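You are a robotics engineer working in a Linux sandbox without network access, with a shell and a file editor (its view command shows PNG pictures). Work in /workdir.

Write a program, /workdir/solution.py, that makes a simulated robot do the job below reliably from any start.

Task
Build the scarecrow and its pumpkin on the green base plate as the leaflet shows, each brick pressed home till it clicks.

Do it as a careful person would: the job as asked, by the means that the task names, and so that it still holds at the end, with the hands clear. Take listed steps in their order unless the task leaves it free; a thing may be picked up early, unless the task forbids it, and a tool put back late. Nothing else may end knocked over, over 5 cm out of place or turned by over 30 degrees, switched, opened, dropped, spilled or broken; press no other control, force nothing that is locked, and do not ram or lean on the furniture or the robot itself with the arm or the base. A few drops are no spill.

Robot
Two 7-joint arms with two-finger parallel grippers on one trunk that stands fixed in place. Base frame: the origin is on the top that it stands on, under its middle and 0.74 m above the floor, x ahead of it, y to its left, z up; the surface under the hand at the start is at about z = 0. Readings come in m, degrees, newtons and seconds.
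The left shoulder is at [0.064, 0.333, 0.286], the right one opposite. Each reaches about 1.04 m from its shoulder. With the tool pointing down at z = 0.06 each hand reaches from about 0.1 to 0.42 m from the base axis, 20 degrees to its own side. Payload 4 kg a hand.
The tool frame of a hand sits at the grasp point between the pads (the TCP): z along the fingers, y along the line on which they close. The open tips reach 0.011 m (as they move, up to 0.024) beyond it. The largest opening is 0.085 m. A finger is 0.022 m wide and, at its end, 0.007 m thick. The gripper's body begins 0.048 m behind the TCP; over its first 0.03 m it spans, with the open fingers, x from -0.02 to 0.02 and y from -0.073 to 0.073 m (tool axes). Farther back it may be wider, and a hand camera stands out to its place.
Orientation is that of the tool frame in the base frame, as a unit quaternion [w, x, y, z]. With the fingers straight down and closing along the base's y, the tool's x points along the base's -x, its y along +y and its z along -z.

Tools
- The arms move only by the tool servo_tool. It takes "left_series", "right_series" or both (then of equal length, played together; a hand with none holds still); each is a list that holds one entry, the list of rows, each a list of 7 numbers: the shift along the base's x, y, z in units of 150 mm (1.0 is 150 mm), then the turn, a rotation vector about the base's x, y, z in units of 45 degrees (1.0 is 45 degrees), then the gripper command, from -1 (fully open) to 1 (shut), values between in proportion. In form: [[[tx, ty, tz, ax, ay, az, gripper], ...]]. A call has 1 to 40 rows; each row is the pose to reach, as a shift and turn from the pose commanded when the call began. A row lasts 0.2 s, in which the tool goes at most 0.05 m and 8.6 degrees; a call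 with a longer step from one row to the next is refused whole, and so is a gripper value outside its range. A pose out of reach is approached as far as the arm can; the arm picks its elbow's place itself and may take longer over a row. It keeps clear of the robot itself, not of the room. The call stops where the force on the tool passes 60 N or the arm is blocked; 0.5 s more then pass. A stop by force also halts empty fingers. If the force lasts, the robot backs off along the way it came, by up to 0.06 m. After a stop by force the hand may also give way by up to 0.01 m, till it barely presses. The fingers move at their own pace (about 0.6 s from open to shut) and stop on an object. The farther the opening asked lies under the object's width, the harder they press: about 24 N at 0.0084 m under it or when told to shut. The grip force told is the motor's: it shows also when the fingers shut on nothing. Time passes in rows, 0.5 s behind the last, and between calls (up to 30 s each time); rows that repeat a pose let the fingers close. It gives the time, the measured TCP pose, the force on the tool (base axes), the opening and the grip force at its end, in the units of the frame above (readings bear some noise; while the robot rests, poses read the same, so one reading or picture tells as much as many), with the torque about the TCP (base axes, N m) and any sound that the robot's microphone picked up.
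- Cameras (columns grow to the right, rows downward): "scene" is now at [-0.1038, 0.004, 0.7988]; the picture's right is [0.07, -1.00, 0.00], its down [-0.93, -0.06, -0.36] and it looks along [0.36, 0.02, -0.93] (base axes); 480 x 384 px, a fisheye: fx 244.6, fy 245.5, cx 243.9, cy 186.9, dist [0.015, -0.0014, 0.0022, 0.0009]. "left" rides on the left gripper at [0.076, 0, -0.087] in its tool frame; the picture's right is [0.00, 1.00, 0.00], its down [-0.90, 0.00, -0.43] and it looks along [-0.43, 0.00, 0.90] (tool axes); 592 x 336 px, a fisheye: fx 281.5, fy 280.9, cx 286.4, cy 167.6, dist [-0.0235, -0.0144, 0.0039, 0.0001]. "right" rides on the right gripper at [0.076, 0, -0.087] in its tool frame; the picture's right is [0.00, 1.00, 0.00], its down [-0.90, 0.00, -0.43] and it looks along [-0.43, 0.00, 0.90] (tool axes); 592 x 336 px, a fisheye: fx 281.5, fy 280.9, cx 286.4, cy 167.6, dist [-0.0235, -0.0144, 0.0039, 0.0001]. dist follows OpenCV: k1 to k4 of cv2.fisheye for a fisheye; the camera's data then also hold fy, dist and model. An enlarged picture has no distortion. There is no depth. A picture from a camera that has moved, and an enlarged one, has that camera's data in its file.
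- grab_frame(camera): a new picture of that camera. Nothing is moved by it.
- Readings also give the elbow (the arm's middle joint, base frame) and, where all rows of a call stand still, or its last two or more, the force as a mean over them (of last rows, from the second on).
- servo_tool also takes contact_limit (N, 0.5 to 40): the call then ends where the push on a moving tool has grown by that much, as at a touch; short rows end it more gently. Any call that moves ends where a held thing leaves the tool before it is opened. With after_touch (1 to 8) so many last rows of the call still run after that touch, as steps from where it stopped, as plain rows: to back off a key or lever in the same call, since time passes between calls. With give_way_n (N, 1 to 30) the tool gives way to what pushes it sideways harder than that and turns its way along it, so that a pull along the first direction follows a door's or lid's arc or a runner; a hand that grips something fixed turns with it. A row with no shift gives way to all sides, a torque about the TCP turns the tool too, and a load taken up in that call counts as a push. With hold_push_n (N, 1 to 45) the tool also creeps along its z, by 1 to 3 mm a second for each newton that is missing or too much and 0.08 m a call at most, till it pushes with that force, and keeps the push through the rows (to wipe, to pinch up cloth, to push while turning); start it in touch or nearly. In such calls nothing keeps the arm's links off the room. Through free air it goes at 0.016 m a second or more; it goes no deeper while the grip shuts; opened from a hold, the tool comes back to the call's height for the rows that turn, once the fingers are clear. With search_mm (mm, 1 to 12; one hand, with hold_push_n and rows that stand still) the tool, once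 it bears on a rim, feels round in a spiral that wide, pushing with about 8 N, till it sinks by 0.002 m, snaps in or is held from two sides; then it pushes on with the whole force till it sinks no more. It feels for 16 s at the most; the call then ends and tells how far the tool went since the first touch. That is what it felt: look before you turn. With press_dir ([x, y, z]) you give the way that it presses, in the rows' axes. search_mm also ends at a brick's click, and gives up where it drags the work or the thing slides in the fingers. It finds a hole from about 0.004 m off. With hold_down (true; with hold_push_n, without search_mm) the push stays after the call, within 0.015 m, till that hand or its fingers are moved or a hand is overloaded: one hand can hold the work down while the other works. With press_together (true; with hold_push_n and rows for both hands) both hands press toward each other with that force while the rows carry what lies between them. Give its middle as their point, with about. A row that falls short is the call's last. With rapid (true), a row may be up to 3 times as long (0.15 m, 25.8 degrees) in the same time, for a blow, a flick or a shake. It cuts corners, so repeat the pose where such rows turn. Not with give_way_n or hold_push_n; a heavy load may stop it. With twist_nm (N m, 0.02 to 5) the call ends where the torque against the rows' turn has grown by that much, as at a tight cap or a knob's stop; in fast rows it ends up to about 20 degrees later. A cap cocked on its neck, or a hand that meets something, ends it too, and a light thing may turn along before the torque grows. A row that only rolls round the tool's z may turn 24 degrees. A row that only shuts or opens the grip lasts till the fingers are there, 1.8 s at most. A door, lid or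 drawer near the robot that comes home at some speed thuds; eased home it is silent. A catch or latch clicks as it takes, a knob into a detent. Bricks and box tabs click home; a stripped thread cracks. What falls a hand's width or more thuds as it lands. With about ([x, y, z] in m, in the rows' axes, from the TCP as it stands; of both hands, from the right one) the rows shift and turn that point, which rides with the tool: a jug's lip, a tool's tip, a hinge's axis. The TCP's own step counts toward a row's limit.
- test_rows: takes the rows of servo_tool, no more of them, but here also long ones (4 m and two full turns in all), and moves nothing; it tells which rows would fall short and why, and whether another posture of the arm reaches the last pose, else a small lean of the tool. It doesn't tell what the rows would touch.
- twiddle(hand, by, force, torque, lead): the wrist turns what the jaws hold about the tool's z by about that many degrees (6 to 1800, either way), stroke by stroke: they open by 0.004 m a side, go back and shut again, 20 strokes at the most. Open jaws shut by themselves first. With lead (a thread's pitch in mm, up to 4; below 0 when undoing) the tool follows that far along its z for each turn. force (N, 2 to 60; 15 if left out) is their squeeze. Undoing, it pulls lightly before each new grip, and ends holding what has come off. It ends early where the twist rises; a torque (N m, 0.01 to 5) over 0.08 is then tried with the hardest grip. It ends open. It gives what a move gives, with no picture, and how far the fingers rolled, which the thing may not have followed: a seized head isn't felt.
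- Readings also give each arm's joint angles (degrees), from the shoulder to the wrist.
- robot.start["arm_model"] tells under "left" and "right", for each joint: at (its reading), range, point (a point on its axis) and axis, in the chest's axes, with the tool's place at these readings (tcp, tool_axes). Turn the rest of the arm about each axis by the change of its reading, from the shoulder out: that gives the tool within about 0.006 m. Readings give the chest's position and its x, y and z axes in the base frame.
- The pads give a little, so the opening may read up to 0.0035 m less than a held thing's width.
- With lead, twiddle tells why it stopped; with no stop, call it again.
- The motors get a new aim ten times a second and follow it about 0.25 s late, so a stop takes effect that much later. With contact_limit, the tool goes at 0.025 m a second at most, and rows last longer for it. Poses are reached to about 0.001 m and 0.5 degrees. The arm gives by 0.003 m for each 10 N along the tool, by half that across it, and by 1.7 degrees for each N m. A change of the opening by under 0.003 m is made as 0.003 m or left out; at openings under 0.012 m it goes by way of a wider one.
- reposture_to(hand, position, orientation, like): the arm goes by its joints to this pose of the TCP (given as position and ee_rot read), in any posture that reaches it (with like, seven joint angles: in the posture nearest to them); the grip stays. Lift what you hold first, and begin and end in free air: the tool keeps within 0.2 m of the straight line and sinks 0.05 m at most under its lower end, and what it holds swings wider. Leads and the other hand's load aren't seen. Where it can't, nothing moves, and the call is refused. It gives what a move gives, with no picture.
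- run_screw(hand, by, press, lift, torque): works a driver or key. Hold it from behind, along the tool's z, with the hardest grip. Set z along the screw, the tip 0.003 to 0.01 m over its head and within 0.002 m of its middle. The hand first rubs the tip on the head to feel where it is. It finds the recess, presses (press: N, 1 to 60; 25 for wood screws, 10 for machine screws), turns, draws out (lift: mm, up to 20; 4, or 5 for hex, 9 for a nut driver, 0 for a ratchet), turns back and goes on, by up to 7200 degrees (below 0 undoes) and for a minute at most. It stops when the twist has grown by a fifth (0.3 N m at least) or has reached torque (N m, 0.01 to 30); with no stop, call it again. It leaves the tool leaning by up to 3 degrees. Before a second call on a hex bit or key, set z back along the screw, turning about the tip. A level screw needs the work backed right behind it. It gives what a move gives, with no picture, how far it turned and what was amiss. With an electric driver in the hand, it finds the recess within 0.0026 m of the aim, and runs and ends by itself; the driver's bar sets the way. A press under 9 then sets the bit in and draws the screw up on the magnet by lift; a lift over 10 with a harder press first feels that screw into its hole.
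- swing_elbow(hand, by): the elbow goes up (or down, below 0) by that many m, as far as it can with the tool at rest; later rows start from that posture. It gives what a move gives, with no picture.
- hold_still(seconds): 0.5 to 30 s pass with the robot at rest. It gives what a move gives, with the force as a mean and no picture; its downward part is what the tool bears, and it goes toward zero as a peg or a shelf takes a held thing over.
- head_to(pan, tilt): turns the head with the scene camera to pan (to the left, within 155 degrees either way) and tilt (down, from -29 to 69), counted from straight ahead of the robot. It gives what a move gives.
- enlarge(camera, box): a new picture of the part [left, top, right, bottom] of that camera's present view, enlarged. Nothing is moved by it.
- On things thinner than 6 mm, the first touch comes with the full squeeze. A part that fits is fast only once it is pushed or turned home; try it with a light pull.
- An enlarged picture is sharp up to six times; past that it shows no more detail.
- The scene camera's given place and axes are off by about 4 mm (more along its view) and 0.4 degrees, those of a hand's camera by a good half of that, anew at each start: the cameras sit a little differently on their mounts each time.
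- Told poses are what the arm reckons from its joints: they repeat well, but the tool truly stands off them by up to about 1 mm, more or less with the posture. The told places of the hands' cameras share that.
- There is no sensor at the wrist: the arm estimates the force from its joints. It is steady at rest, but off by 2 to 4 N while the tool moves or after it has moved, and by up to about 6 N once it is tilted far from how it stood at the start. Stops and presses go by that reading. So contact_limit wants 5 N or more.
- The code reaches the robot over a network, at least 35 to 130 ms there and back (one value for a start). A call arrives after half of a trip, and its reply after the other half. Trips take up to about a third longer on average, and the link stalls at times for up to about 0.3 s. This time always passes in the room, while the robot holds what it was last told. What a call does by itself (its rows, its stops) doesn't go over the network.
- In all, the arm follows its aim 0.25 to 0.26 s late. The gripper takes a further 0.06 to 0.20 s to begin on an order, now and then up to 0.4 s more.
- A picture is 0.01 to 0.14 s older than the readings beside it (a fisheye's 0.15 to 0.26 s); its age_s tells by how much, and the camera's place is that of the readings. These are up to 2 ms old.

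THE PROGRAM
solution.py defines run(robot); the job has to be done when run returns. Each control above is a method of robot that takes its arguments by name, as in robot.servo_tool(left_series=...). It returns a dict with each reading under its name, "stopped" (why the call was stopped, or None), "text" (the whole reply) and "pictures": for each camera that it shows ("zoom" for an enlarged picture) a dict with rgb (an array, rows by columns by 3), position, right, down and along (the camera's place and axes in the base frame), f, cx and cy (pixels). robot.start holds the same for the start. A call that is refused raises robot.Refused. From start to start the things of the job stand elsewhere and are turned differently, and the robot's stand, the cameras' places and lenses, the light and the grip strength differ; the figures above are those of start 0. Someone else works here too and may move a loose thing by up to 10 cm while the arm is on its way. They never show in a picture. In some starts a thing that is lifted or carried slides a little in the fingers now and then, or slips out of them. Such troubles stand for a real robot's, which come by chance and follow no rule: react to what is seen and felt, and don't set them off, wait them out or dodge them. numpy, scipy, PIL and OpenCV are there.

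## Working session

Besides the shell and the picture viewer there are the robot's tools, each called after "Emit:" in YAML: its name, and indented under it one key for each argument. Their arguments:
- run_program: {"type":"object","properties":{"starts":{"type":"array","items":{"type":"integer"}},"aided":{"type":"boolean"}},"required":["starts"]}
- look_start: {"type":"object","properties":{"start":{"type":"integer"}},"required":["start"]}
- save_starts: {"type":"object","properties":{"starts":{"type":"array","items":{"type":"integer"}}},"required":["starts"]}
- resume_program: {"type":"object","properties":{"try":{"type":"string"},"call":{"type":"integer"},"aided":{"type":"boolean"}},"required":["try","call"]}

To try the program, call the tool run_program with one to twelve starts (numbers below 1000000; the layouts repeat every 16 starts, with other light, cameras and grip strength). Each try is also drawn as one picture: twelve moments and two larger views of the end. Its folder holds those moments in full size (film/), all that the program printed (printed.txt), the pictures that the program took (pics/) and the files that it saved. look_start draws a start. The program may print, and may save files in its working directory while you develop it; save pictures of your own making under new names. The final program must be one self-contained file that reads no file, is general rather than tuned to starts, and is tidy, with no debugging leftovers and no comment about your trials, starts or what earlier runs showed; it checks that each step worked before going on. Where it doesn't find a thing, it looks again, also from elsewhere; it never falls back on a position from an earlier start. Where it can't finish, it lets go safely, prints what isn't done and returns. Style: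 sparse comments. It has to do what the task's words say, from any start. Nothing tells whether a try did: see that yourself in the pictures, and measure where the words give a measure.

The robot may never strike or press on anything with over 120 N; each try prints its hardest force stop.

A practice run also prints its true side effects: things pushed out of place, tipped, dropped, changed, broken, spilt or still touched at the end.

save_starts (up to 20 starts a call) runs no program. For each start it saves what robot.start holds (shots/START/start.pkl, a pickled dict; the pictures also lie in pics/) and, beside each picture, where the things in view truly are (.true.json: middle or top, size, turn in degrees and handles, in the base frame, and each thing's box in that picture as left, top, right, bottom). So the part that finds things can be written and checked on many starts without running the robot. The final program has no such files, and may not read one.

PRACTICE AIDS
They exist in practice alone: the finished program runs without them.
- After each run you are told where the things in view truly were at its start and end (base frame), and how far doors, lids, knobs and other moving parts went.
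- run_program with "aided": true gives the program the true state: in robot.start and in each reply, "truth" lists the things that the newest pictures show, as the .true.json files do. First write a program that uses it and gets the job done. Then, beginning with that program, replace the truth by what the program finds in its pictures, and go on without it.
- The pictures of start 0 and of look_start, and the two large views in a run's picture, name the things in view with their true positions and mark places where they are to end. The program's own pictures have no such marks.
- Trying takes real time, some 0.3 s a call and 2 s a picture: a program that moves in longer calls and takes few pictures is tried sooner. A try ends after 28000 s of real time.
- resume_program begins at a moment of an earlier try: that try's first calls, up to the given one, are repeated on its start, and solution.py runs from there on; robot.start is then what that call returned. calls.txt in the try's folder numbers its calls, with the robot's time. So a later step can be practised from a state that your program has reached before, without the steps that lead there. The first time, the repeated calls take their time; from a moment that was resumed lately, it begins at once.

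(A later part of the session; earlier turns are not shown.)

```bash
cd /workdir && cat src/30_motion.py src/40_world.py
```

```text
# ---------------------------------------------------------------- the arms

SAFE_HEIGHT = 0.35
ROW_SHIFT, ROW_TURN = 0.04, 7.5
LASTING_LAG = 0.6  # the share of the hand's lag that outlasts a short move
SIDE_STIFFNESS = 2000  # N/m
MOST_GIVE = 0.036  # how far the aim may lie under a pressing hand
OUTWARD_GIVE = 0.85  # how far a loaded hand gives outward for its way up, per metre of reach


def straight(a, b, step=ROW_SHIFT):
    """Poses from a (left out) to b, a row apart."""
    distance, angle = gap(b, a)
    count = int(np.ceil(max(distance / step, angle / ROW_TURN, 1e-3)))
    return [moved(a, difference(b, a) * k / count) for k in range(1, count + 1)]


def split_turn(a, b):
    """The turn from a to b as a tilt (rotation vector) and a following spin about the vertical (degrees)."""
    x, y, z, w = Rotation.from_matrix(b[:3, :3] @ a[:3, :3].T).as_quat()
    spin = wrap(np.degrees(2 * np.arctan2(z, w)))
    return rotation_vector(turn(Z, -spin)[:3, :3] @ b[:3, :3] @ a[:3, :3].T), spin


class Chain:
    """An arm's kinematics, to foresee where its joints go."""

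    def __init__(self, model, chest):
        self.rest = np.radians(model["at"])
        self.points = apply(chest, model["point"])
        self.axes = unit(np.array(model["axis"]) @ chest[:3, :3].T)
        self.tool = chest @ pose(model["tcp"], np.array(model["tool_axes"]).T)
        self.low, self.high = np.radians(np.array(model["range"]) + [3, -3]).T
        self.low[3] = np.radians(16)
        self.shoulder = np.r_[self.points[0, :2], self.points[1, 2]]

    def forward(self, joints):
        matrix, origin = np.eye(3), np.zeros(3)
        points, axes = [], []
        for point, axis, angle in zip(self.points, self.axes, joints - self.rest):
            points.append(matrix @ point + origin)
            axes.append(matrix @ axis)
            matrix = matrix @ rotation(axis * angle)
            origin = points[-1] - matrix @ point
        return pose(origin, matrix) @ self.tool, np.array(points), np.array(axes)

    def solve(self, joints, target, rounds=3):
        for _ in range(rounds):
            tool, points, axes = self.forward(joints)
            error = difference(target, tool)
            jacobian = np.c_[np.cross(axes, tool[:3, 3] - points), axes].T
            joints = joints + jacobian.T @ np.linalg.solve(jacobian @ jacobian.T + 1e-5 * np.eye(6), error)
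        return joints, points, np.abs(error).max()

    def track(self, joints, path):
        """The joints at the end of a path and points along the forearm on the way; None if out of range."""
        low, high = np.minimum(self.low, joints - 0.02), np.maximum(self.high, joints + 0.02)
        forearm = []
        for target in path:
            before = joints
            joints, points, error = self.solve(joints, target)
            if error > 0.004 or (joints < low).any() or (joints > high).any() or np.abs(joints - before).max() > 0.6:
                return None
            forearm.append(np.linspace(points[3], points[5], 6))
        return joints, np.vstack(forearm)

    def polar(self, point):
        x, y = point[:2] - self.shoulder[:2]
        return np.hypot(x, y), np.degrees(np.arctan2(y, x))

    def at(self, radius, azimuth, z):
        return np.r_[self.shoulder[:2] + radius * turn(Z, azimuth)[:2, 0], z]

    def toward(self, azimuth):
        return pose(self.at(0.5, azimuth, SAFE_HEIGHT)) @ turn(Z, azimuth - 180) @ DOWN

    def stretch(self, tool):
        return np.linalg.norm(apply(tool, -WRIST_DEPTH * Z) - self.shoulder)

    def raised(self, tool, z, straighten=False):
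        """The pose lifted to a height, and drawn in if the arm would be too short there."""
        result = shift(z=z - tool[2, 3]) @ tool
        if straighten:
            back = np.r_[0, 0, 0, split_turn(tool, DOWN)[0]] * np.clip((z - tool[2, 3]) / 0.22, 0, 1)
            result = moved(result @ shift(z=-0.6 * WRIST_DEPTH), back) @ shift(z=0.6 * WRIST_DEPTH)
            result[2, 3] = z
        inward = unit((self.shoulder - apply(tool, -WRIST_DEPTH * Z)) * [1, 1, 0])
        limit = max(0.7, self.stretch(tool))
        for _ in range(60):
            if self.stretch(result) <= limit:
                break
            result = pose(0.005 * inward) @ result
        return result

    def perch(self, tool):
        """An upright pose high above a tool pose, and the plain elbow-up posture for it."""
        radius, azimuth = self.polar(apply(tool, -0.5 * WRIST_DEPTH * Z))
        roll = np.clip(wrap(split_turn(DOWN, tool)[1] - azimuth + 180), -165, 165)
        target = pose(self.at(np.clip(radius, 0.36, 0.55), azimuth, SAFE_HEIGHT)) @ turn(Z, azimuth + roll - 180) @ DOWN
        joints = np.radians([azimuth * np.sign(self.axes[0, 2]), 20, 0, 70, 0, 90, 0])
        upright, _, axes = self.forward(joints)
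        joints[6] = np.radians(split_turn(upright, target)[1]) * np.sign(axes[6, 2])
        return target, self.solve(joints, target, 8)[0]

    def crossings(self, a, b):
        """Ways from a to b: in a line or round the shoulder, spinning the short or the long way."""
        tilt, short = split_turn(a, b)
        (radius_a, azimuth_a), (radius_b, azimuth_b) = self.polar(a[:3, 3]), self.polar(b[:3, 3])
        for spin, round_about in itertools.product((short, short - np.copysign(360, short)), (False, True)):
            length = np.linalg.norm(b[:3, 3] - a[:3, 3])
            if round_about:
                length += max(radius_a, radius_b) * np.radians(abs(azimuth_b - azimuth_a)) * 0.4
            angle = np.hypot(spin, np.degrees(np.linalg.norm(tilt)))
            count = int(np.ceil(max(length / ROW_SHIFT, angle / ROW_TURN, 1e-3)))
            path = []
            for t in np.arange(1, count + 1) / count:
                position = a[:3, 3] + t * (b[:3, 3] - a[:3, 3])
                if round_about:
                    position = self.at(radius_a + t * (radius_b - radius_a),
                                       azimuth_a + t * (azimuth_b - azimuth_a), position[2])
                path.append(pose(position, rotation(Z * np.radians(spin) * t) @ rotation(tilt * t) @ a[:3, :3]))
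            yield path

    def routes(self, joints, a, b, skin, solids):
        """Free and reachable paths from a to b (up, across, down), lowest first, each with its last joints."""
        lowest = max(a[2, 3], b[2, 3])
        room_a, room_b = (min(0.012, clearance(apply(end, skin), solids)) - 0.002 for end in (a, b))
        heights = np.arange(lowest, max(lowest, SAFE_HEIGHT) + 0.03, 0.05)
        for straighten, z in itertools.product((False, True), heights):
            over_a, over_b = self.raised(a, z, straighten), self.raised(b, z, straighten)
            up, down = straight(a, over_a), straight(over_b, b)
            if clearance(swept(up, skin), solids) < room_a or clearance(swept(down, skin), solids) < room_b:
                continue
            near = gap(over_a, over_b)[0] < 0.03 and gap(over_a, over_b)[1] < 10
            for across in self.crossings(over_a, over_b):
                if clearance(swept(across, skin), solids) < (min(room_a, room_b) if near else 0.015):
                    continue
                path = up + across + across[-1:] + down
                result = self.track(joints, path)
                if result and clearance(result[1], solids, 0.06) >= 0.055:
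                    yield path, result[0]


class Lens:
    """A camera that takes enlarged, distortion-free pictures."""

    def __init__(self, robot, name):
        self.robot, self.name = robot, name
        self.data = robot.start["pictures"][name]
        self.correction, self.white = np.eye(4), None

    def picture(self, frame, points):
        """A view that takes in the points, and the camera's pose as the robot tells it."""
        data = self.data
        p = apply(inverse(frame), points)
        angle = np.minimum(np.arctan2(np.hypot(p[:, 0], p[:, 1]), p[:, 2]), 1.3)
        bent = angle * (1 + sum(k * angle ** (2 * n + 2) for n, k in enumerate(data["dist"])))
        pixels = unit(p[:, :2]) * bent[:, None] * data["f"] + [data["cx"], data["cy"]]
        size = np.array(data["rgb"].shape[1::-1])
        half = np.minimum(max(np.ptp(pixels, axis=0).max() / 2, 30), np.minimum(size / 2 - 1, 0.68 * size.min()))
        middle = np.clip((pixels.min(0) + pixels.max(0)) / 2, half, size - 1 - half)
        box = [int(v) for v in (*(middle - half), *(middle + half))]
        zoom = self.robot.enlarge(camera=self.name, box=box)["pictures"]["zoom"]
        told = camera_frame(zoom)
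        view = View(np.asarray(zoom["rgb"]), told @ self.correction, zoom["f"], zoom["cx"], zoom["cy"])
        view.white = self.white
        return view, told


class Ear:
    """Counts the bricks that are home: those that clicked, less those that popped off again."""

    def __init__(self):
        self.home = 0

    def listen(self, reply):
        heard = reply.get("heard") or ""
        self.home += heard.count("click") - heard.count("pop")
        return reply


class Arm:
    def __init__(self, robot, name, ear):
        self.robot, self.name, self.ear, self.reply = robot, name, ear, robot.start
        chest = pose(robot.start["chest position"], np.array(robot.start["chest axes"]).T)
        self.chain = Chain(robot.start["arm_model"][name], chest)
        self.lens = Lens(robot, name)
        self.aim, self.opening = self.tool, FULL_OPENING
        self.parked = self.calibrated = False
        self.idle_force = self.force

    def reading(self, what):
        return self.reply[f"{self.name}_{what}"]

    @property
    def tool(self):
        w, x, y, z = self.reading("ee_rot")
        return pose(self.reading("position"), Rotation.from_quat([x, y, z, w]).as_matrix())

    @property
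    def joints(self):
        return np.radians(self.reading("joint angles"))

    @property
    def width(self):
        return self.reading("width")

    @property
    def force(self):
        return np.array(self.reading("wrist_force"))

    def series(self, path):
        grip = float(np.clip(1 - 2 * self.opening / FULL_OPENING, -1, 1))
        steps = [difference(target, self.aim) / np.repeat([0.15, np.pi / 4], 3) for target in path]
        return {f"{self.name}_series": [[[*map(float, step), grip] for step in steps]]}

    def first_part(self, path):
        turned = [gap(target, self.aim)[1] > 165 for target in path[:40]]
        return turned.index(True) if any(turned) else len(turned)

    def can_follow(self, path):
        return "fall short" not in self.robot.test_rows(**self.series(path[:self.first_part(path)]))["text"]

    def follow(self, path, **options):
        """Plays a path, one pose a row. Returns why it stopped early, or None."""
        self.parked = False
        while path:
            count = self.first_part(path)
            self.reply = self.ear.listen(self.robot.servo_tool(**self.series(path[:count]), **options))
            self.aim, path = path[count - 1], path[count:]
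            note_reply(self, options)  #D
            stopped = self.reply["stopped"] or ("out of reach" if "out of reach" in self.reply["text"] else None)
            if stopped:
                self.aim = self.tool
                return stopped
        return None

    def go(self, path):
        stopped = self.follow(path)
        if stopped:
            raise Trouble(f"the {self.name} arm stopped: {stopped}")

    def settle(self, target):
        """Goes to a pose nearby, making up for the lag that the joints' friction leaves."""
        path = straight(self.aim, moved(target, LASTING_LAG * difference(self.aim, self.tool)), 0.01)
        self.go(path + path[-1:])
        self.idle_force = self.force

    def dab(self, target, height):
        """Goes to a height over a pose nearby and comes down on it gently."""
        over = shift(z=height) @ moved(target, LASTING_LAG * difference(self.aim, self.tool) * [1, 1, 0, 0, 0, 1])
        up = straight(self.aim, shift(z=over[2, 3] - self.aim[2, 3]) @ self.aim, 0.006)
        down = straight(over, shift(z=-height) @ over, 0.002)
        self.go(up + up[-1:] + straight(up[-1], over, 0.004) + down + down[-1:])

    def press(self, most, lowest, count):
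        """Presses straight down, step by step, till so many bricks are home, a force is reached or the hand slips."""
        start, before = self.tool[:3, 3], self.ear.home  #D
        start = self.tool[:3, 3]
        give = Z + OUTWARD_GIVE * (start - self.chain.shoulder) * [1, 1, 0]
        curve = []  #D
        while self.ear.home < count and self.tool[2, 3] - self.aim[2, 3] < MOST_GIVE:
            force, point = self.force - self.idle_force, self.tool[:3, 3]
            curve.append((point, force))  #D
            if force[2] > most or point[2] < lowest or apart(point, start) > 0.004:
                break
            step = -0.002 * Z if force[2] < 2 else force * [1, 1, 0] / SIDE_STIFFNESS - 0.002 * give
            if self.follow([pose(step) @ self.aim] * 2):
                break
        note_curve(curve + [(self.tool[:3, 3], self.force - self.idle_force)] * (self.ear.home >= count), self.ear.home - before)  #D

    def unload(self):
        self.go(straight(self.aim, self.tool, 0.006))

    def back_off(self, height):
        """Takes the load off a pressing hand and lifts it straight up."""
        free = self.tool
        self.go(straight(self.aim, free, 0.006) + straight(free, shift(z=height) @ free, 0.015))

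    def grip(self, opening):
        self.opening = opening
        self.follow([self.aim])

    def reposture(self, target, joints):
        x, y, z, w = Rotation.from_matrix(target[:3, :3]).as_quat()
        self.parked = False
        self.reply = self.robot.reposture_to(hand=self.name, position=target[:3, 3].tolist(),
                                             orientation=[float(v) for v in (w, x, y, z)],
                                             like=np.degrees(joints).tolist())
        self.ear.listen(self.reply)
        self.aim = self.tool
        if gap(self.tool, target)[0] > 0.01:
            raise Trouble(f"the {self.name} arm did not get to its new posture")

    def body(self):
        """Rough solids for the links and the hand."""
        _, points, _ = self.chain.forward(self.joints)
        links = [rod(points[a], points[b], radius) for a, b, radius in ((1, 3, 0.055), (3, 5, 0.05))]
        return links + [solid.placed(self.tool) for solid in HAND_BODY + finger_solids(self.width)]

    def look(self, points):
        view, told = self.lens.picture(self.tool @ CAMERA_MOUNT, points)
        view.tool = told @ inverse(CAMERA_MOUNT)
        view.screens = [s.placed(view.tool).grown(0.001) for s in finger_solids(self.width)]
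        return view


# ---------------------------------------------------------------- the table and what is on it

class Step:
    """A brick of the leaflet: its middle in studs from the plate's middle, and the height it stands at.

    Its spots are where it is pressed: the middle, and then over each end of what bears it.
    """

    def __init__(self, name, kind, across, back, height, angle=0, ends=0.0):
        self.name, self.kind = name, kind
        self.seat = shift(across * PITCH, back * PITCH, height + kind.height) @ turn(Z, angle)
        self.spots = [shift(x * PITCH) for x in dict.fromkeys((0, ends, -ends))]


STEPS = [
    Step("left boot", FOOT, -2, 0.5, 0, 90, ends=0.5),
    Step("right boot", FOOT, 2, 0.5, 0, 90, ends=0.5),
    Step("left leg", LEG, -2, 1, BRICK_HEIGHT),
    Step("right leg", LEG, 2, 1, BRICK_HEIGHT),
    Step("hips", HIPS, 0, 1, 2 * BRICK_HEIGHT, ends=2),
    Step("chest", CHEST, 0, 1, 3 * BRICK_HEIGHT, ends=1),
    Step("arms", ARMS, 0, 1, 4 * BRICK_HEIGHT, ends=1),
    Step("left hand", HAND, -3, 1, 5 * BRICK_HEIGHT),
    Step("right hand", HAND, 3, 1, 5 * BRICK_HEIGHT),
    Step("head", ROUND, 0, 1, 5 * BRICK_HEIGHT),
    Step("brim", BRIM, 0, 1, 6 * BRICK_HEIGHT),
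    Step("hat", HAT, 0, 1, 6 * BRICK_HEIGHT + PLATE_HEIGHT),
    Step("pumpkin", ROUND, 0, -2, 0),
]

TABLE = block((-2, 2), (-2, 2), (-1, 0))
BOARD, TUB = (Solid(shift(z=size[2] / 2), np.array(size) / 2) for size in (BOARD_SIZE, BIN_SIZE))
BIN = [TUB, TUB.grown([-0.035, -0.035, 0.025])]
LEAFLET = [Solid(SHEET @ shift(z=-0.03), (LEAFLET_WIDTH / 2, SHEET_LENGTH / 2, 0.03)),
           block((-LEAFLET_WIDTH / 2, LEAFLET_WIDTH / 2), (0.03, 0.12), (0, LEAFLET_HEIGHT / 2))]
MAST = [rod((0, 0, 0), (0, 0, 0.06), 0.052), block((-0.12, 0.072), (-0.027, 0.027), (0.055, 0.115)),
        rod((0, 0, 0.1), (-0.125, 0, 0.66), 0.022)]


class World:
    def __init__(self, shoulders):
        self.plate = self.board = self.leaflet = self.bin = None
        self.built, self.loose = [], []
        self.trunk = list(MAST)
        for shoulder in shoulders:
            self.trunk += [rod(shoulder * [1, 1, 0], shoulder, 0.05), rod(shoulder - 0.06 * Z, shoulder + 0.05 * Z, 0.072)]

    def structure(self):
        """The plate with the bricks that are on it, in the plate's frame."""
        parts = [BASE.shape] + [step.kind.shape.placed(step.seat) for step in self.built]
        return Shape(np.vstack([part.edges for part in parts]), [s for part in parts for s in part.solids])

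    def tower(self):
        return [step.kind.hull.placed(self.plate @ step.seat) for step in self.built]

    def next_step(self):
        return next((step for step in STEPS if step not in self.built), None)

    def uncovered(self):
        """The built steps with nothing on them, the latest first."""
        hulls = [step.kind.hull.placed(step.seat) for step in self.built]
        return [step for step in reversed(self.built)
                if clearance(apply(step.seat, step.kind.studs + 0.001 * Z), hulls) > 0]

    def top(self):
        return self.plate[2, 3] + STUD_HEIGHT + max([0] + [step.seat[2, 3] for step in self.built])

    def furniture(self):
        solids = [] if self.leaflet is None else [s.placed(self.leaflet) for s in LEAFLET]
        return solids + ([] if self.bin is None else [s.placed(self.bin) for s in BIN])

    def ground(self):
        return [TABLE] + ([] if self.board is None else [BOARD.grown([0.003, 0.003, 0]).placed(self.board)])

    def things(self, but=None):
        solids = self.trunk + [s.grown(0.004) for s in self.furniture()]
        if self.plate is not None:
            solids += [BASE.hull.placed(self.plate)] + self.tower()
        return solids + [brick.solid for brick in self.loose if brick is not but]

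    def solids(self, but=None):
        return self.ground() + self.things(but)

    def off_board(self, point):
        """How far a point is beyond the board's edge; below zero on the board."""
        if self.board is None:
            return np.inf
        return (np.abs(apply(inverse(self.board), point))[..., :2] - BOARD.half[:2]).max(-1)

    def off_plate(self, point):
        if self.plate is None:
            return np.inf
        return (np.abs(apply(inverse(self.plate), point))[..., :2] - BASE.body.half[:2]).max(-1)

    def plate_is_level(self):
        return self.off_board(apply(self.plate, BASE.body.corners())).max() < 0.03

    def floor(self, point):
        """The height at which a loose brick lies at a point."""
        if self.off_plate(point) < 0:
            return self.plate[2, 3] + STUD_HEIGHT
        return BOARD_SIZE[2] if self.off_board(point) < 0 else 0.0

    def of_kind(self, kind):
        return [brick for brick in self.loose if brick.kind is kind]

    def strays(self):
        """The loose bricks that lie on the plate or on what is built."""
        return [brick for brick in self.loose if self.off_plate(apply(brick.frame, brick.kind.skin)).min() < -0.004]

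    def forget(self, brick):
        self.loose = [other for other in self.loose if other is not brick]

    def free_spots(self, kind):
        """Places on the board or close beside it, each with the room round it."""
        points = apply(self.board, np.mgrid[-0.42:0.43:0.035, -0.21:0.22:0.03, 0:1].reshape(3, -1).T)
        edge = self.off_board(points)
        points[:, 2] = np.where(edge < 0, BOARD_SIZE[2], 0)
        room = np.min([solid.distance(points + 0.01 * Z) for solid in self.things()], 0)
        room = np.minimum(room, np.abs(edge) + np.where(edge < 0, 0.012, -0.005)) - kind.radius
        return [(point, min(space, 0.05)) for point, space in zip(points, room) if space > 0.02]

    def nudge(self, offset):
        """Shifts all that the head camera placed."""
        for name in ("board", "leaflet", "bin"):
            if getattr(self, name) is not None:
                setattr(self, name, pose(offset) @ getattr(self, name))
        for brick in self.loose:
            brick.frame = pose(offset) @ brick.frame
```

```bash
cd /workdir && cat src/50_planning.py
```

```text
# ---------------------------------------------------------------- choosing grasps

LOOKING_DISTANCE = 0.075
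RELEASE_GAP = 0.004
SEATING_TILTS = (0, -10, 10, -18, 18, -25, 25, -32, 32)
CARRYING_TILTS = (0, -12, 12, -24, 24, -34, 34, -44, 44)
AWKWARD_TILTS, SKEWS = range(-56, 57, 7), (0, -15, 15, -30, 30)
AXES = np.vstack([np.eye(3), -np.eye(3)])


def upward(kind, frame):
    """The direction in the brick that points up."""
    up = AXES[(AXES @ frame[2, :3]).argmax()]
    return unit(frame[2, :3] * [1, 1, 0]) if kind.cylinder and not up[2] else up


def standing(up):
    """An attitude in which a given direction in the brick points up."""
    side = unit(np.cross(up, np.eye(3)[np.abs(up).argmin()]))
    return pose(matrix=np.array([side, np.cross(up, side), up]))


def next_ups(kind, up):
    """The directions in a fallen brick to bring up next, each a quarter turn that the fingers can span."""
    sideways = [turn(Z, a)[:3, 0] for a in range(0, 360, 45 if kind.cylinder else 90)]
    if up[2]:
        spanned = [new for new in sideways if extent(kind.body, np.cross(up, new)) < 0.033]
        return [new for new in spanned if extent(kind.body, new) < 0.02] or spanned
    return [Z] if extent(kind.body, np.cross(up, Z)) < 0.033 else [X, -X]


def extent(solid, direction):
    if solid.cylinder:
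        return np.hypot(*direction[:2]) * solid.half[0] + abs(direction[2]) * solid.half[2]
    return np.abs(direction) @ solid.half


class Grasp:
    """The tool's pose in the brick's frame, and the fingers' opening on the way there.

    The entry is that pose before the fingers shut; where it differs, they turn the brick square.
    """

    def __init__(self, tool, width, opening, cost, entry=None):
        self.tool, self.width, self.opening, self.cost = tool, width, opening, cost
        self.entry = tool if entry is None else entry


def grasps(kind, frame, tilts, skews=(0,)):
    up = upward(kind, frame)
    box = kind.body if up[2] > 0 else kind.hull
    if not kind.cylinder:
        closings = [axis for axis in AXES if not axis @ up]
    elif up[2]:
        closings, skews = [turn(Z, a)[:3, 0] for a in range(0, 360, 15)], (0,)
    else:
        closings = [np.cross(up, Z), np.cross(Z, up), Z, -Z]
    height = 2 * extent(box, up)
    depths = {height - 0.0012: 0} if height < 0.012 else {min(height - 0.006, 0.024): 0, min(height - 0.0105, 0.018): 0.6}
    for closing in closings:
        width, along = 2 * extent(box, closing), np.cross(up, closing)
        spare = extent(box, along) - 0.01
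        offsets = [0.0] + [s * d for d in (0.006, 0.016, 0.032, 0.048) if d < spare and not kind.cylinder for s in (1, -1)]
        for tilt, skew, offset, depth, space in itertools.product(tilts, skews, offsets, depths, (0.008, 0.0035)):
            matrix = np.c_[along, closing, -up] @ turn(Y, tilt)[:3, :3]
            slope = abs(np.sin(np.radians(tilt)))
            opening = width / np.cos(np.radians(skew)) + 0.022 * np.tan(np.radians(abs(skew))) + 2 * space
            if opening > FULL_OPENING or depth - 0.011 * slope < 0.001:
                continue
            tip = box.frame[:3, 3] + along * (offset + 0.007 * matrix[:, 2] @ along)
            tip = tip + up * (height / 2 - depth + 0.011 * slope)
            cost = abs(tilt) * (0.15 if height < 0.012 else 0.04) + 120 * abs(offset) + depths[depth]
            cost += 20 * max(width - 0.032, 0) + (0.5 if space < 0.005 else 0) + 0.08 * abs(skew)
            tool = pose(tip - matrix[:, 2] * tip_reach(width), matrix)
            yield Grasp(tool, width, opening, cost, pose(tip) @ turn(up, skew) @ pose(-tip) @ tool)


def turning_grasps(kind, up, new):
    """Slanting grasps with which the hand clears the table both before and after a quarter turn."""
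    width = 2 * extent(kind.hull, np.cross(up, new))
    for sign, tilt, space in itertools.product((1, -1), (45, 35, 55), (0.008, 0.0035)):
        closing, cos, sin = sign * np.cross(up, new), np.cos(np.radians(tilt)), np.sin(np.radians(tilt))
        along, tip = -up * cos - new * sin, kind.hull.frame[:3, 3]
        for way, slope in ((up, sin), (new, cos)):
            half = extent(kind.hull, way)
            tip = tip + way * max(half - 0.02, 0.011 * slope + 0.002 - half)
        tool = pose(tip - along * tip_reach(width), np.c_[np.cross(closing, along), closing, along])
        yield Grasp(tool, width, width + 2 * space, 0.5 if space < 0.005 else 0)


def cargo_skin(kind, grasp):
    return np.vstack([hand_skin(grasp.width), apply(inverse(grasp.tool), kind.skin)])


def lifted(tool):
    return shift(z=0.025) @ tool @ shift(z=-0.025)


class Goal:
    """Where a brick is to go; with no step it is only put down."""

    def __init__(self, frame, step=None, cost=0.0):
        self.frame, self.step, self.cost = frame, step, cost


class Plan:
    def __init__(self, arm, brick, grasp, goal, cost):
        self.arm, self.brick, self.grasp, self.goal, self.cost = arm, brick, grasp, goal, cost
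        self.tool = brick.frame @ grasp.entry
        self.approach = self.tool @ shift(z=-LOOKING_DISTANCE)


class Planner:
    def __init__(self, world, arms):
        self.world, self.arms = world, arms
        self.barred = []
        self.worst_direct = 3.5

    def above(self, goal, kind, held):
        """The tool's pose from which a held brick goes straight down to its goal."""
        rise = 0.045
        if goal.step:
            rise = max(rise, self.world.top() + 0.025 + kind.height - goal.frame[2, 3])
        return shift(z=rise) @ goal.frame @ inverse(held)

    def strain(self, arm, tool):
        """A cost for working near the ends of the arm's reach."""
        stretch = arm.chain.stretch(tool)
        if not 0.25 < stretch < 0.726 or any(a is arm and gap(tool, t)[0] < 0.03 and gap(tool, t)[1] < 12 for a, t in self.barred):
            return np.inf
        return 12 * max(stretch - 0.64, 0) + 12 * max(0.3 - stretch, 0)

    def arrival(self, arm, target, opening, solids):
        """The joints with which the empty hand gets to a pose, or None."""
        if gap(arm.aim, target)[0] < 0.05 and gap(arm.aim, target)[1] < 20:
            start, joints = arm.aim, arm.joints
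        else:
            start, joints = arm.chain.perch(target)
        route = next(arm.chain.routes(joints, start, target, hand_skin(opening), solids), None)
        return route and route[1]

    def delivery(self, arm, joints, start, kind, grasp, goal, solids):
        """Whether a held brick can be brought to its goal."""
        tool, above = goal.frame @ grasp.tool, self.above(goal, kind, inverse(grasp.tool))
        routes = arm.chain.routes(joints, start, above, cargo_skin(kind, grasp), solids)
        return any(arm.chain.track(end, straight(above, shift(z=-0.008) @ tool)) for _, end in itertools.islice(routes, 3))

    def best_goal(self, arm, joints, start, kind, grasp, goals, solids):
        options = []
        for goal in goals:
            tool = goal.frame @ grasp.tool
            options.append((goal.cost + self.strain(arm, tool) + 0.003 * gap(tool, start)[1], goal, tool))
        tries = 0
        for cost, goal, tool in sorted(options, key=lambda option: option[0]):
            if np.isinf(cost) or tries == 3:
                break
            opening = grasp.width + 2 * RELEASE_GAP
            if all(hand_room(shift(z=z) @ tool, opening, solids) > 0.0005 for z in (0, 0.02, 0.05, 0.09)):
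                tries += 1
                if self.delivery(arm, joints, start, kind, grasp, goal, solids):
                    return cost, goal
        return np.inf, None

    def plan(self, brick, arms, choice, goals, limit=np.inf, margin=0.007):
        """The cheapest way to pick a brick with one of a choice of grasps and bring it to a goal, or None."""
        things, ground = self.world.things(brick), self.world.ground()
        options = []
        for grasp, arm in itertools.product(choice, arms):
            tool = brick.frame @ grasp.entry
            cost = grasp.cost + self.strain(arm, tool) + (0.4 if arm.parked else 0)
            if gap(arm.aim, tool)[0] < 0.13:
                cost += min(0.02 * gap(arm.aim, tool)[1], 0.7)
            options.append((cost, arm, grasp, tool))
        best, tries = None, 0
        for cost, arm, grasp, tool in sorted(options, key=lambda option: option[0]):
            if cost >= limit or tries == 60:
                break
            room = np.inf
            for back in (0, 0.012, 0.03):
                if room >= 0.0005:
                    room = min(room, hand_room(tool @ shift(z=-back), grasp.opening, things, margin))
            cost += 400 * max(0.005 - room, 0) + 600 * max(0.0025 - room, 0)
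            if room < 0.0005 or cost >= limit or any(hand_room(tool, opening, ground, margin) < 0.0003
                                                     for opening in (grasp.width + 0.006, grasp.opening)):
                continue
            ends = [goal for goal in goals if np.isfinite(self.strain(arm, goal.frame @ grasp.tool))
                    and hand_room(goal.frame @ grasp.tool, grasp.width + 2 * RELEASE_GAP, ground + things) > 0.0005]
            if not ends:
                continue
            tries += 1
            approach = tool @ shift(z=-LOOKING_DISTANCE)
            joints = self.arrival(arm, approach, grasp.opening, self.world.solids())
            result = joints is not None and arm.chain.track(joints, straight(approach, tool) + straight(tool, lifted(tool)))
            if result:
                more, goal = self.best_goal(arm, result[0], lifted(tool), brick.kind, grasp, ends, ground + things)
                if cost + more < limit:
                    limit = cost + more
                    best = Plan(arm, brick, grasp, goal, limit)
                    limit -= 0.15
        return best

    def seats(self, step):
        return [Goal(self.world.plate @ step.seat @ turn(Z, angle), step) for angle in step.kind.turns]

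    def resting_places(self, kind, arms):
        """A few free points near the plate that are well in reach and away from tall things."""
        world = self.world
        tall = world.trunk + world.furniture()

        def merit(spot):
            point, room = spot
            reach = min(abs(arm.chain.polar(point)[0] - 0.45) for arm in arms)
            distance = apart(point, world.plate[:3, 3])
            nearest = min(solid.distance(point + 0.07 * Z) for solid in tall)
            return (20 * room - 6 * max(reach - 0.1, 0) - 2 * distance - 12 * max(0.17 - distance, 0)
                    - 12 * max(0.16 - nearest, 0) - 0.8 * (point[2] == 0))

        chosen = []
        for point, _ in sorted(world.free_spots(kind), key=merit, reverse=True):
            if len(chosen) < 6 and all(apart(point, other) > 0.07 for other in chosen):
                chosen.append(point)
        return chosen

    def turning_cost(self, kind, frame, solids):
        """Roughly what the next quarter turn of a fallen brick will cost; nothing for an upright one."""
        up = upward(kind, frame)
        if up[2] == 1:
            return 0
        options = [(self.strain(arm, frame @ grasp.tool), arm, grasp) for new in next_ups(kind, up)
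                   for grasp in turning_grasps(kind, up, new) if not grasp.cost for arm in self.arms]
        roomy = ((cost, arm, frame @ grasp.tool, grasp.opening) for cost, arm, grasp in sorted(options, key=lambda o: o[0])
                 if np.isfinite(cost) and hand_room(frame @ grasp.tool, grasp.opening, solids) > 0.003)
        for k, (cost, arm, tool, opening) in enumerate(itertools.islice(roomy, 4)):
            if self.arrival(arm, tool, opening, solids) is not None:
                inward = unit((arm.chain.shoulder - tool[:3, 3]) * [1, 1, 0])
                return cost + max(inward @ tool[:3, 2], 0) + 0.3 * k
        return np.inf

    def put_downs(self, brick, up, arms):
        goals, solids = [], self.world.solids(brick)
        for k, point in enumerate(self.resting_places(brick.kind, arms)):
            for yaw in range(0, 360, 45):
                frame = resting(brick.kind, turn(Z, yaw) @ standing(up), point, point[2])
                goals.append(Goal(frame, cost=0.15 * k + self.turning_cost(brick.kind, frame, solids)))
        return [goal for goal in goals if np.isfinite(goal.cost)]

    def toward(self, step, brick, arms):
        """The next move that gets a brick nearer to its seat: straight there, turned over or to a better place."""
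        if upward(brick.kind, brick.frame)[2] < 1:
            return self.turn_over(brick, arms) or self.aside(brick, arms)
        choice = grasps(brick.kind, brick.frame, SEATING_TILTS)
        return self.plan(brick, arms, choice, self.seats(step), self.worst_direct) or self.aside(brick, arms)

    def aside(self, brick, arms):
        """A move to a free place, if need be with an awkward grasp and little room."""
        kind, frame = brick.kind, brick.frame
        goals = self.put_downs(brick, upward(kind, frame), arms)
        return (self.plan(brick, arms, grasps(kind, frame, CARRYING_TILTS), goals)
                or self.plan(brick, arms, grasps(kind, frame, AWKWARD_TILTS, SKEWS), goals, margin=0.001))

    def turn_over(self, brick, arms):
        up, best = upward(brick.kind, brick.frame), None
        for new in next_ups(brick.kind, up):
            choice, goals = turning_grasps(brick.kind, up, new), self.put_downs(brick, new, arms)
            best = self.plan(brick, arms, choice, goals, best.cost if best else np.inf) or best
        return best

    def pressing_poses(self, arm, point):
        """Poses of the shut hand with its tips on a point, the most upright first."""
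        solids, facing = self.world.solids(), split_turn(DOWN, arm.aim)[1]
        for tilt, yaw in itertools.product(SEATING_TILTS, (0, 90, -90, 180)):
            tips = pose(point) @ turn(Z, facing + yaw) @ DOWN @ turn(Y, tilt)
            tool = tips @ shift(0.011 * np.sign(tilt), 0, -tip_reach(0))
            if np.isfinite(self.strain(arm, tool)) and hand_room(shift(z=0.004) @ tool, 0, solids) > 0.002:
                yield tool

    def choose_facing(self, arms):
        """The plate looks the same both ways round: take the way in which the pumpkin is easiest to set."""
        world, step = self.world, STEPS[-1]
        loose, world.loose, world.built = world.loose, [], STEPS[:-1]
        options = []
        for plate in (world.plate, world.plate @ turn(Z, 180)):
            world.plate = plate
            point = self.resting_places(step.kind, arms)[0]
            stand_in = Brick(step.kind, resting(step.kind, np.eye(4), point, point[2]))
            plan = self.plan(stand_in, arms, grasps(step.kind, stand_in.frame, SEATING_TILTS), self.seats(step))
            options.append((plan.cost if plan else np.inf, plate))
        world.plate, world.loose, world.built = min(options, key=lambda option: option[0])[1], loose, []
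        note('facing', [round(o[0], 1) for o in options])  #D

    def boxed_in(self, brick, arms):
        """Whether the scarecrow, once it has grown, will be in the way of picking this brick."""
        world = self.world
        if apart(brick.middle, world.plate[:3, 3]) > 0.2:
            return False
        built, loose = world.built, world.loose
        last = max(k for k, step in enumerate(STEPS) if step.kind is brick.kind)
        world.built, world.loose = STEPS[:last], [brick]
        plan = self.toward(STEPS[last], brick, arms)
        world.built, world.loose = built, loose
        return plan is None or plan.cost > 2.4

    def viewpoints(self, arm, point, distance, lowest, unlike=None):
        """Tool poses from which the hand's camera sees a point, the easiest first."""
        solids = self.world.solids()
        walls = self.world.trunk + self.world.furniture()
        options = []
        for yaw, tilt in itertools.product(range(0, 360, 30), (0, -20, 20, -40, 35)):
            attitude = turn(Z, yaw) @ DOWN @ turn(Y, tilt)
            tool = pose(point - apply(attitude @ CAMERA_MOUNT, distance * Z)) @ attitude
            roll = wrap(yaw + 180 - arm.chain.polar(tool[:3, 3])[1])
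            if tool[2, 3] > lowest and (unlike is None or gap(tool, unlike)[1] > 110):
                options.append((self.strain(arm, tool) + 0.03 * abs(tilt) + 0.006 * abs(abs(roll) - 60), tool))
        for cost, tool in sorted(options, key=lambda option: option[0]):
            eye = apply(tool, CAMERA_MOUNT[:3, 3])
            if np.isfinite(cost) and hand_room(tool, FULL_OPENING, solids) > 0.015 \
                    and hidden(disc(point, 0.03), eye, walls).mean() < 0.3 \
                    and self.arrival(arm, tool, FULL_OPENING, solids) is not None:
                yield tool
```

```bash
cd /workdir && cat src/60_crew.py
```

```text
# ---------------------------------------------------------------- getting about and looking round

PARKING_AZIMUTH = 135
FREE = (0.006, 0.006, 0.006, 5, 5, 5)
LEVEL = (0.006, 0.006, 0.0005, 0.05, 0.05, 5)


def fit_twice(view, shape, guess, reach=0.003, slack=FREE):
    return Fit(view, shape, Fit(view, shape, guess, slack, reach).frame, slack, 0.0008)


class Crew:
    """The two arms and the three cameras, and what they know of the table."""

    def __init__(self, robot):
        self.robot = robot
        self.ear = Ear()
        self.arms = [Arm(robot, name, self.ear) for name in ("left", "right")]
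        self.head, self.head_frame = Lens(robot, "scene"), None
        self.world = World([arm.chain.shoulder for arm in self.arms])
        self.planner = Planner(self.world, self.arms)
        self.stale = True

    def move(self, arm, target, skin=None):
        skin = hand_skin(arm.opening) if skin is None else skin
        routes = arm.chain.routes(arm.joints, arm.aim, target, skin, self.world.solids())
        for path, _ in itertools.islice(routes, 5):
            if arm.can_follow(path):
                return arm.go(path + path[-1:])
        raise NoWay(f"no way for the {arm.name} arm")

    def rise(self, arm):
        if arm.aim[2, 3] < SAFE_HEIGHT - 0.005:
            target = arm.chain.raised(arm.aim, SAFE_HEIGHT, straighten=True)
            try:
                self.move(arm, target)
            except NoWay:
                back = arm.aim @ shift(z=-0.05)
                arm.follow(straight(arm.aim, back) + straight(back, target))

    def swing(self, arm, tool, splits=2):
        """Takes a raised arm by its joints to the perch over a tool pose, if need be in parts."""
        target, joints = arm.chain.perch(tool)
        try:
            arm.reposture(target, joints)
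        except self.robot.Refused:
            if not splits:
                raise NoWay(f"the {arm.name} arm cannot swing round") from None
            halfway = np.mean([arm.chain.polar(frame[:3, 3])[1] for frame in (arm.aim, target)])
            self.swing(arm, arm.chain.toward(halfway), splits - 1)
            self.swing(arm, tool, splits - 1)

    def park(self, arm):
        if not arm.parked:
            self.rise(arm)
            self.swing(arm, arm.chain.toward(PARKING_AZIMUTH * np.sign(arm.chain.shoulder[1])))
            arm.parked = True

    def bring(self, arm, target, directly=False):
        """Takes an empty hand to a pose, with the other arm out of the way."""
        for other in self.arms:
            if other is not arm:
                self.park(other)
        if directly or gap(arm.aim, target)[0] < 0.05 and gap(arm.aim, target)[1] < 20:
            with contextlib.suppress(NoWay):
                return self.move(arm, target)
        self.rise(arm)
        self.swing(arm, target)
        try:
            self.move(arm, target)
        except NoWay:
            self.planner.barred.append((arm, target))
            raise

    def bring_to_view(self, arm, point, distance, lowest=0.08, unlike=None):
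        arm.opening = FULL_OPENING
        for tool in itertools.islice(self.planner.viewpoints(arm, point, distance, lowest, unlike), 4):
            with contextlib.suppress(NoWay):
                self.bring(arm, tool)
                return
        raise NoWay(f"the {arm.name} hand finds no place to look from")

    def learn_white(self, lens, view):
        world = self.world
        points = apply(world.board, np.mgrid[-0.31:0.31:0.01, -0.09:0.09:0.01, BOARD_SIZE[2]:1].reshape(3, -1).T)
        points = points[view.shows(points) & ~hidden(points, view.eye, [s.grown(0.008) for s in world.things()])]
        if len(points) > 20:
            colours = view.colours(points)
            lens.white = view.white = np.median(colours[colours.sum(1) >= np.percentile(colours.sum(1), 40)], 0)

    def fit_structure(self, arm, view, radius):
        """The plate with what is built on it, where it was or else within a radius; None if it is not seen."""
        world = self.world
        shape, guess = world.structure(), world.plate

        def fitted(frame):
            if arm.calibrated and world.plate_is_level() and world.off_board(frame[:3, 3]) < -0.05:
                first = Fit(view, shape, level(frame, PLATE_TOP), LEVEL, 0.003)
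                return Fit(view, shape, level(first.frame, PLATE_TOP), LEVEL, 0.0012)
            return fit_twice(view, shape, frame)

        fits = [fitted(guess)]
        for height in (0, -0.006, 0.006):
            if any(fit.agreement > 0.55 for fit in fits):
                break
            plate = locate(view, BASE, guess[:3, 3], radius, lambda point: BOARD_SIZE[2] + height)
            if plate:
                frame = BASE.nearest_twin(plate.frame, guess)
                fits += [fitted(frame @ turn(Z, t)) for t in ((0, 180) if world.built else (0,))]
        best = max(fits, key=lambda fit: fit.agreement)
        if len(fits) > 1 or best.agreement < .5: note("structure", len(fits), best.outline, best.detail, best.shown)  #D
        return best if best.agreement > 0.42 else None

    def look_at_structure(self, arm, unlike=None):
        """Looks at the plate from above with an empty hand."""
        world = self.world
        height = world.top() - world.plate[2, 3]
        self.bring_to_view(arm, world.plate[:3, 3] + 0.6 * height * Z, 0.2 + 0.45 * height, world.top() + 0.045, unlike)
        view = arm.look(np.vstack([s.grown(0.012).corners() for s in [BASE.hull.placed(world.plate)] + world.tower()]))
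        if arm.lens.white is None:
            view.white = self.head.white
            self.learn_white(arm.lens, view)
        fit = self.fit_structure(arm, view, 0.04)
        if fit is None:
            raise Missing("the plate is not where it was")
        return fit

    def calibrate(self, arm):
        """Finds how a hand's camera sits on its mount, from two looks at the plate."""
        world = self.world
        first = self.look_at_structure(arm)
        second = self.look_at_structure(arm, unlike=arm.aim)
        seen = [(fit.view.frame, inverse(fit.view.frame) @ fit.frame) for fit in (first, second)]
        flat = world.plate_is_level()

        def plate_at(x):
            return shift(*x[6:8], PLATE_TOP + x[8]) @ turn(Z, x[9])

        def errors(x):
            weights = np.array([4e-4, 4e-4, 4e-4, 0.004, 0.004, 0.003]) * (1 if flat else [1, 1, 1, 20, 20, 1])
            misses = [difference(camera @ moved(np.eye(4), x[:6]) @ plate, plate_at(x)) / weights for camera, plate in seen]
            return np.r_[np.ravel(misses), x[:3] / [0.003, 0.003, 0.005], x[3:6] / 0.005, x[8] / (1e-4 if flat else 0.003)]

        start = np.r_[np.zeros(6), first.frame[:2, 3], 0, heading(first.frame)]
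        result = least_squares(errors, start, x_scale=[1e-3] * 9 + [0.1])
        note("calibration", arm.name, result.x[:3] * 1e3, np.degrees(result.x[3:6]), "worst", np.abs(result.fun).max(), first.agreement, second.agreement, arm.lens.white)  #D
        if np.abs(result.fun).max() > 6:
            world.plate = level(second.frame, world.plate[2, 3])
            raise Trouble("the two looks at the plate disagree")
        arm.lens.correction = moved(np.eye(4), result.x[:6])
        offset = (plate_at(result.x) - world.plate)[:3, 3] * [1, 1, 0]
        if not any(other.calibrated for other in self.arms) and np.linalg.norm(offset) < 0.02:
            world.nudge(offset)
            self.head.correction = inverse(self.head_frame) @ pose(offset) @ self.head_frame
        world.plate, arm.calibrated = plate_at(result.x), True

    def head_view(self, points):
        view = self.head.picture(self.head_frame, points)[0]
        arms = self.world.trunk[len(MAST):] + [solid for arm in self.arms for solid in arm.body()]
        view.screens = [solid.grown(0.009) for solid in MAST] + [solid.grown(-0.25 * solid.half.min()) for solid in arms]
        return view

    def survey(self):
        """Parks the arms and goes over the whole table with the head camera."""
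        world = self.world
        for arm in self.arms:
            self.park(arm)
        if self.head_frame is None:
            self.robot.head_to(pan=0, tilt=68.5)
            self.head_frame = camera_frame(self.robot.grab_frame(camera="scene")["pictures"]["scene"])
        self.find_furniture()
        centres = np.array([(x, y, 0.0) for x in (0.2, 0.62) for y in (-0.57, -0.19, 0.19, 0.57)])
        tiles = [self.head_view(disc(centre, 0.27)) for centre in centres]
        for tile in tiles:
            tile.screens += [s.grown(0.003) for s in world.furniture()]
        self.find_plate(tiles)
        found = []
        for centre, tile in zip(centres, tiles):
            tile.screens += [s.grown(0.004) for s in world.tower()]
            found += bricks_in(tile, world.floor,
                               lambda p: apart(centre, p) < apart(centres, p).min() + 0.02 and self.in_reach(p), 0.6)
        out_of_sight = [b for b in world.loose if hidden(b.solid.corners(), tiles[0].eye, tiles[0].screens).mean() > 0.3]
        world.loose = []
        self.merge([self.levelled(brick) for brick in found] + out_of_sight)
        self.stale = False
        note_stock(world)  #D

    def in_reach(self, point):
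        return point[0] > -0.03 and self.world.off_board(point) < 0.27

    def find_furniture(self):
        """Finds the board in a wide view, and then the board, the leaflet and the bin in a closer one."""
        world = self.world
        wide = self.head_view(disc((0.3, 0, 0), 1.0))
        links = np.vstack([np.linspace(*arm.chain.forward(arm.joints)[1][[1, 3]], 30) for arm in self.arms])
        grey = np.median(wide.colours(links[wide.contains(wide.project(links))]), 0)
        rough = find_pale(wide, paleness(wide, grey), board_probes, 180, lambda places: np.abs(places[:, 1]) < 0.6)[0]
        view = self.head_view(apply(rough, block((-0.66, 0.66), (-0.42, 0.42), (0, 0.1)).corners()))
        board, score = find_pale(view, paleness(view, grey), board_probes, 180, lambda places: apart(places, rough[:3, 3]) < 0.1)
        note("board", rough[:2, 3] * 1e3, board[:2, 3] * 1e3, heading(board), score, view.f)  #D
        if score > 0.2:
            world.board = board
        if world.board is None:
            raise Missing("the board is not in sight")
        self.learn_white(self.head, view)

        def beside_board(places):
            return np.abs(world.off_board(places) - 0.22) < 0.15

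        for name, probes, period in (("leaflet", leaflet_probes, 360), ("bin", bin_probes, 180)):
            frame, score = find_pale(view, paleness(view, grey), probes, period, beside_board)
            note(name, frame[:2, 3] * 1e3, heading(frame), score)  #D
            if score > 0.25:
                setattr(world, name, frame)
                view.screens = view.screens + [s.placed(frame) for s in (LEAFLET if name == "leaflet" else BIN)]

    def find_plate(self, tiles):
        world, seen = self.world, []
        for tile in tiles:
            for point in coloured_spots(tile, "green")[:1]:
                if self.in_reach(point) and tile.contains(tile.project(disc(point, 0.04))).all():
                    plate = locate(tile, BASE, point, BASE.radius, lambda p: BOARD_SIZE[2])
                    if plate:
                        seen.append((plate.merit, plate.frame, tile))
        if not seen:
            raise Missing("the plate is not in sight")
        _, frame, tile = max(seen, key=lambda entry: entry[0])
        frame = level(frame, PLATE_TOP)
        if world.plate is not None:
            frame = BASE.nearest_twin(frame, world.plate)
            if world.built and gap(frame, world.plate)[1] > 10:
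                frame = max(frame, frame @ turn(Z, 180), key=lambda f: Fit(tile, world.structure(), f, [0.003] * 3 + [2] * 3).outline)
        if world.plate is None or gap(frame, world.plate)[0] > 0.008 or gap(frame, world.plate)[1] > 3:
            world.plate = frame

    def levelled(self, brick):
        """From afar, tilts are trusted only at the board's edge."""
        edge = self.world.off_board(brick.solid.corners())
        if lean(brick.frame) < 25 and (edge.min() > 0.003 or edge.max() < 0):
            attitude = turn(Z, heading(brick.frame))
            brick.frame = resting(brick.kind, attitude, brick.middle, self.world.floor(brick.middle))
        return brick

    def merge(self, bricks):
        """Adds bricks to those known; of two in one place the one that was seen better stays."""
        kept = []
        for brick in sorted(bricks + self.world.loose, key=lambda b: -b.merit):
            if all(min(brick.solid.distance(b.middle), b.solid.distance(brick.middle)) > 0.004 for b in kept):
                kept.append(brick)
        self.world.loose = kept

    def take_stock(self, arm, point, radius):
        """Takes a picture with a hand's camera and brings the bricks within a radius of a point up to date."""
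        world = self.world
        view = arm.look(np.vstack([disc(point + z * Z, radius) for z in (-0.01, 0.02)]))
        view.screens += world.trunk + [s.grown(0.002) for s in world.tower() + world.furniture()]
        found = bricks_in(view, world.floor, lambda p: apart(p, point) < radius, 0.8)
        followed = [refine(view, b.kind, b.frame, 0.004) for b in world.loose if apart(b.middle, point) < radius]
        found = [b for b in found if b.merit > 0.45] + [b for b in followed if b.merit > 0.62]
        for brick in found:
            if view.shows(brick.solid.corners()).mean() > 0.7 or apart(brick.middle, point) < 0.02 and brick.merit > 0.6:
                brick.merit += 1
        world.loose = [b for b in world.loose if not view.shows(b.solid.grown(0.005).corners()).all()
                       or apart(b.middle, point) > radius - 0.015]
        for brick in world.loose:
            brick.merit = min(brick.merit, 0.99)
        self.merge(found)
        return [brick for brick in found if brick in world.loose]

    def look_on_structure(self, arm, kind):
        """Looks for a brick that has come to lie on what is built."""
        world = self.world
        fit = self.look_at_structure(arm)
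        world.plate, view, tower = fit.frame, fit.view, world.tower()
        view.screens += [solid for step, solid in zip(world.built, tower) if step.kind is kind]
        seen = []
        for support, frame in [(BASE, world.plate)] + [(step.kind, world.plate @ step.seat) for step in world.built]:
            floor = frame[2, 3] + STUD_HEIGHT
            brick = locate(view, kind, apply(frame, 0.012 * Z), support.radius, lambda point: floor)
            if brick and brick.merit > 0.55 and all(solid.distance(brick.middle) > 0.001 for solid in tower):
                seen.append(brick)
        note("on structure", [(b.middle.round(3), round(b.merit, 2)) for b in seen])  #D
        self.merge(sorted(seen, key=lambda brick: brick.merit)[-1:])

    def blind_spots(self):
        """Points on the table that the head camera cannot see, nearest to the board first."""
        world = self.world
        grid = np.mgrid[0.02:0.95:0.02, -0.8:0.8:0.02, 0.012:1].reshape(3, -1).T
        solids = world.trunk + world.furniture() + world.tower()
        screens = solids + [s for arm in self.arms if arm.parked for s in arm.body()]
        free = np.min([s.distance(grid) for s in solids], 0) > 0.015
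        points = grid[free & hidden(grid, self.head_frame[:3, 3], screens) & (world.off_board(grid) < 0.2)]
        return points[np.argsort(world.off_board(points))]

    def arms_for(self, point):
        return sorted(self.arms, key=lambda a: abs(a.chain.polar(point)[0] - 0.4) - 0.1 * a.calibrated + 0.1 * a.parked)

    def arm_at(self, point):
        """The arm that is at work, or else the one that is best placed for a point."""
        arm = min(self.arms_for(point), key=lambda a: a.parked)
        self.ready(arm)
        return arm

    def look_round(self, point, again=False):
        for arm in self.arms_for(point):
            with contextlib.suppress(NoWay):
                self.ready(arm)
                self.bring_to_view(arm, point, 0.3, unlike=arm.aim if again else None)
                found = self.take_stock(arm, point, 0.15)
                note("search", point * 1e3, [b.kind.name for b in found])  #D
                return

    def search(self, kind):
        """Looks with the hands' cameras, first where the head camera sees badly, until a brick of a kind shows."""
        world = self.world
        for arm in self.arms:
            self.park(arm)
        doubtful = [b.middle for b in world.loose if b.kind.colour == kind.colour and b.merit < 0.62]
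        everywhere = np.mgrid[0.0:0.95:0.05, -0.8:0.8:0.05, 0.012:1].reshape(3, -1).T
        everywhere = everywhere[np.argsort(world.off_board(everywhere))]
        points = np.vstack(doubtful + [self.blind_spots(), everywhere[world.off_board(everywhere) < 0.27]])
        while not world.of_kind(kind):
            if not len(points):
                raise Stuck(f"no {kind.name} is to be found")
            point = points[apart(points, points[0]) < 0.12][:60].mean(0)
            points = points[1:][apart(points[1:], point) > 0.1]
            self.look_round(point)

    def ready(self, arm):
        if not arm.calibrated:
            self.calibrate(arm)
```

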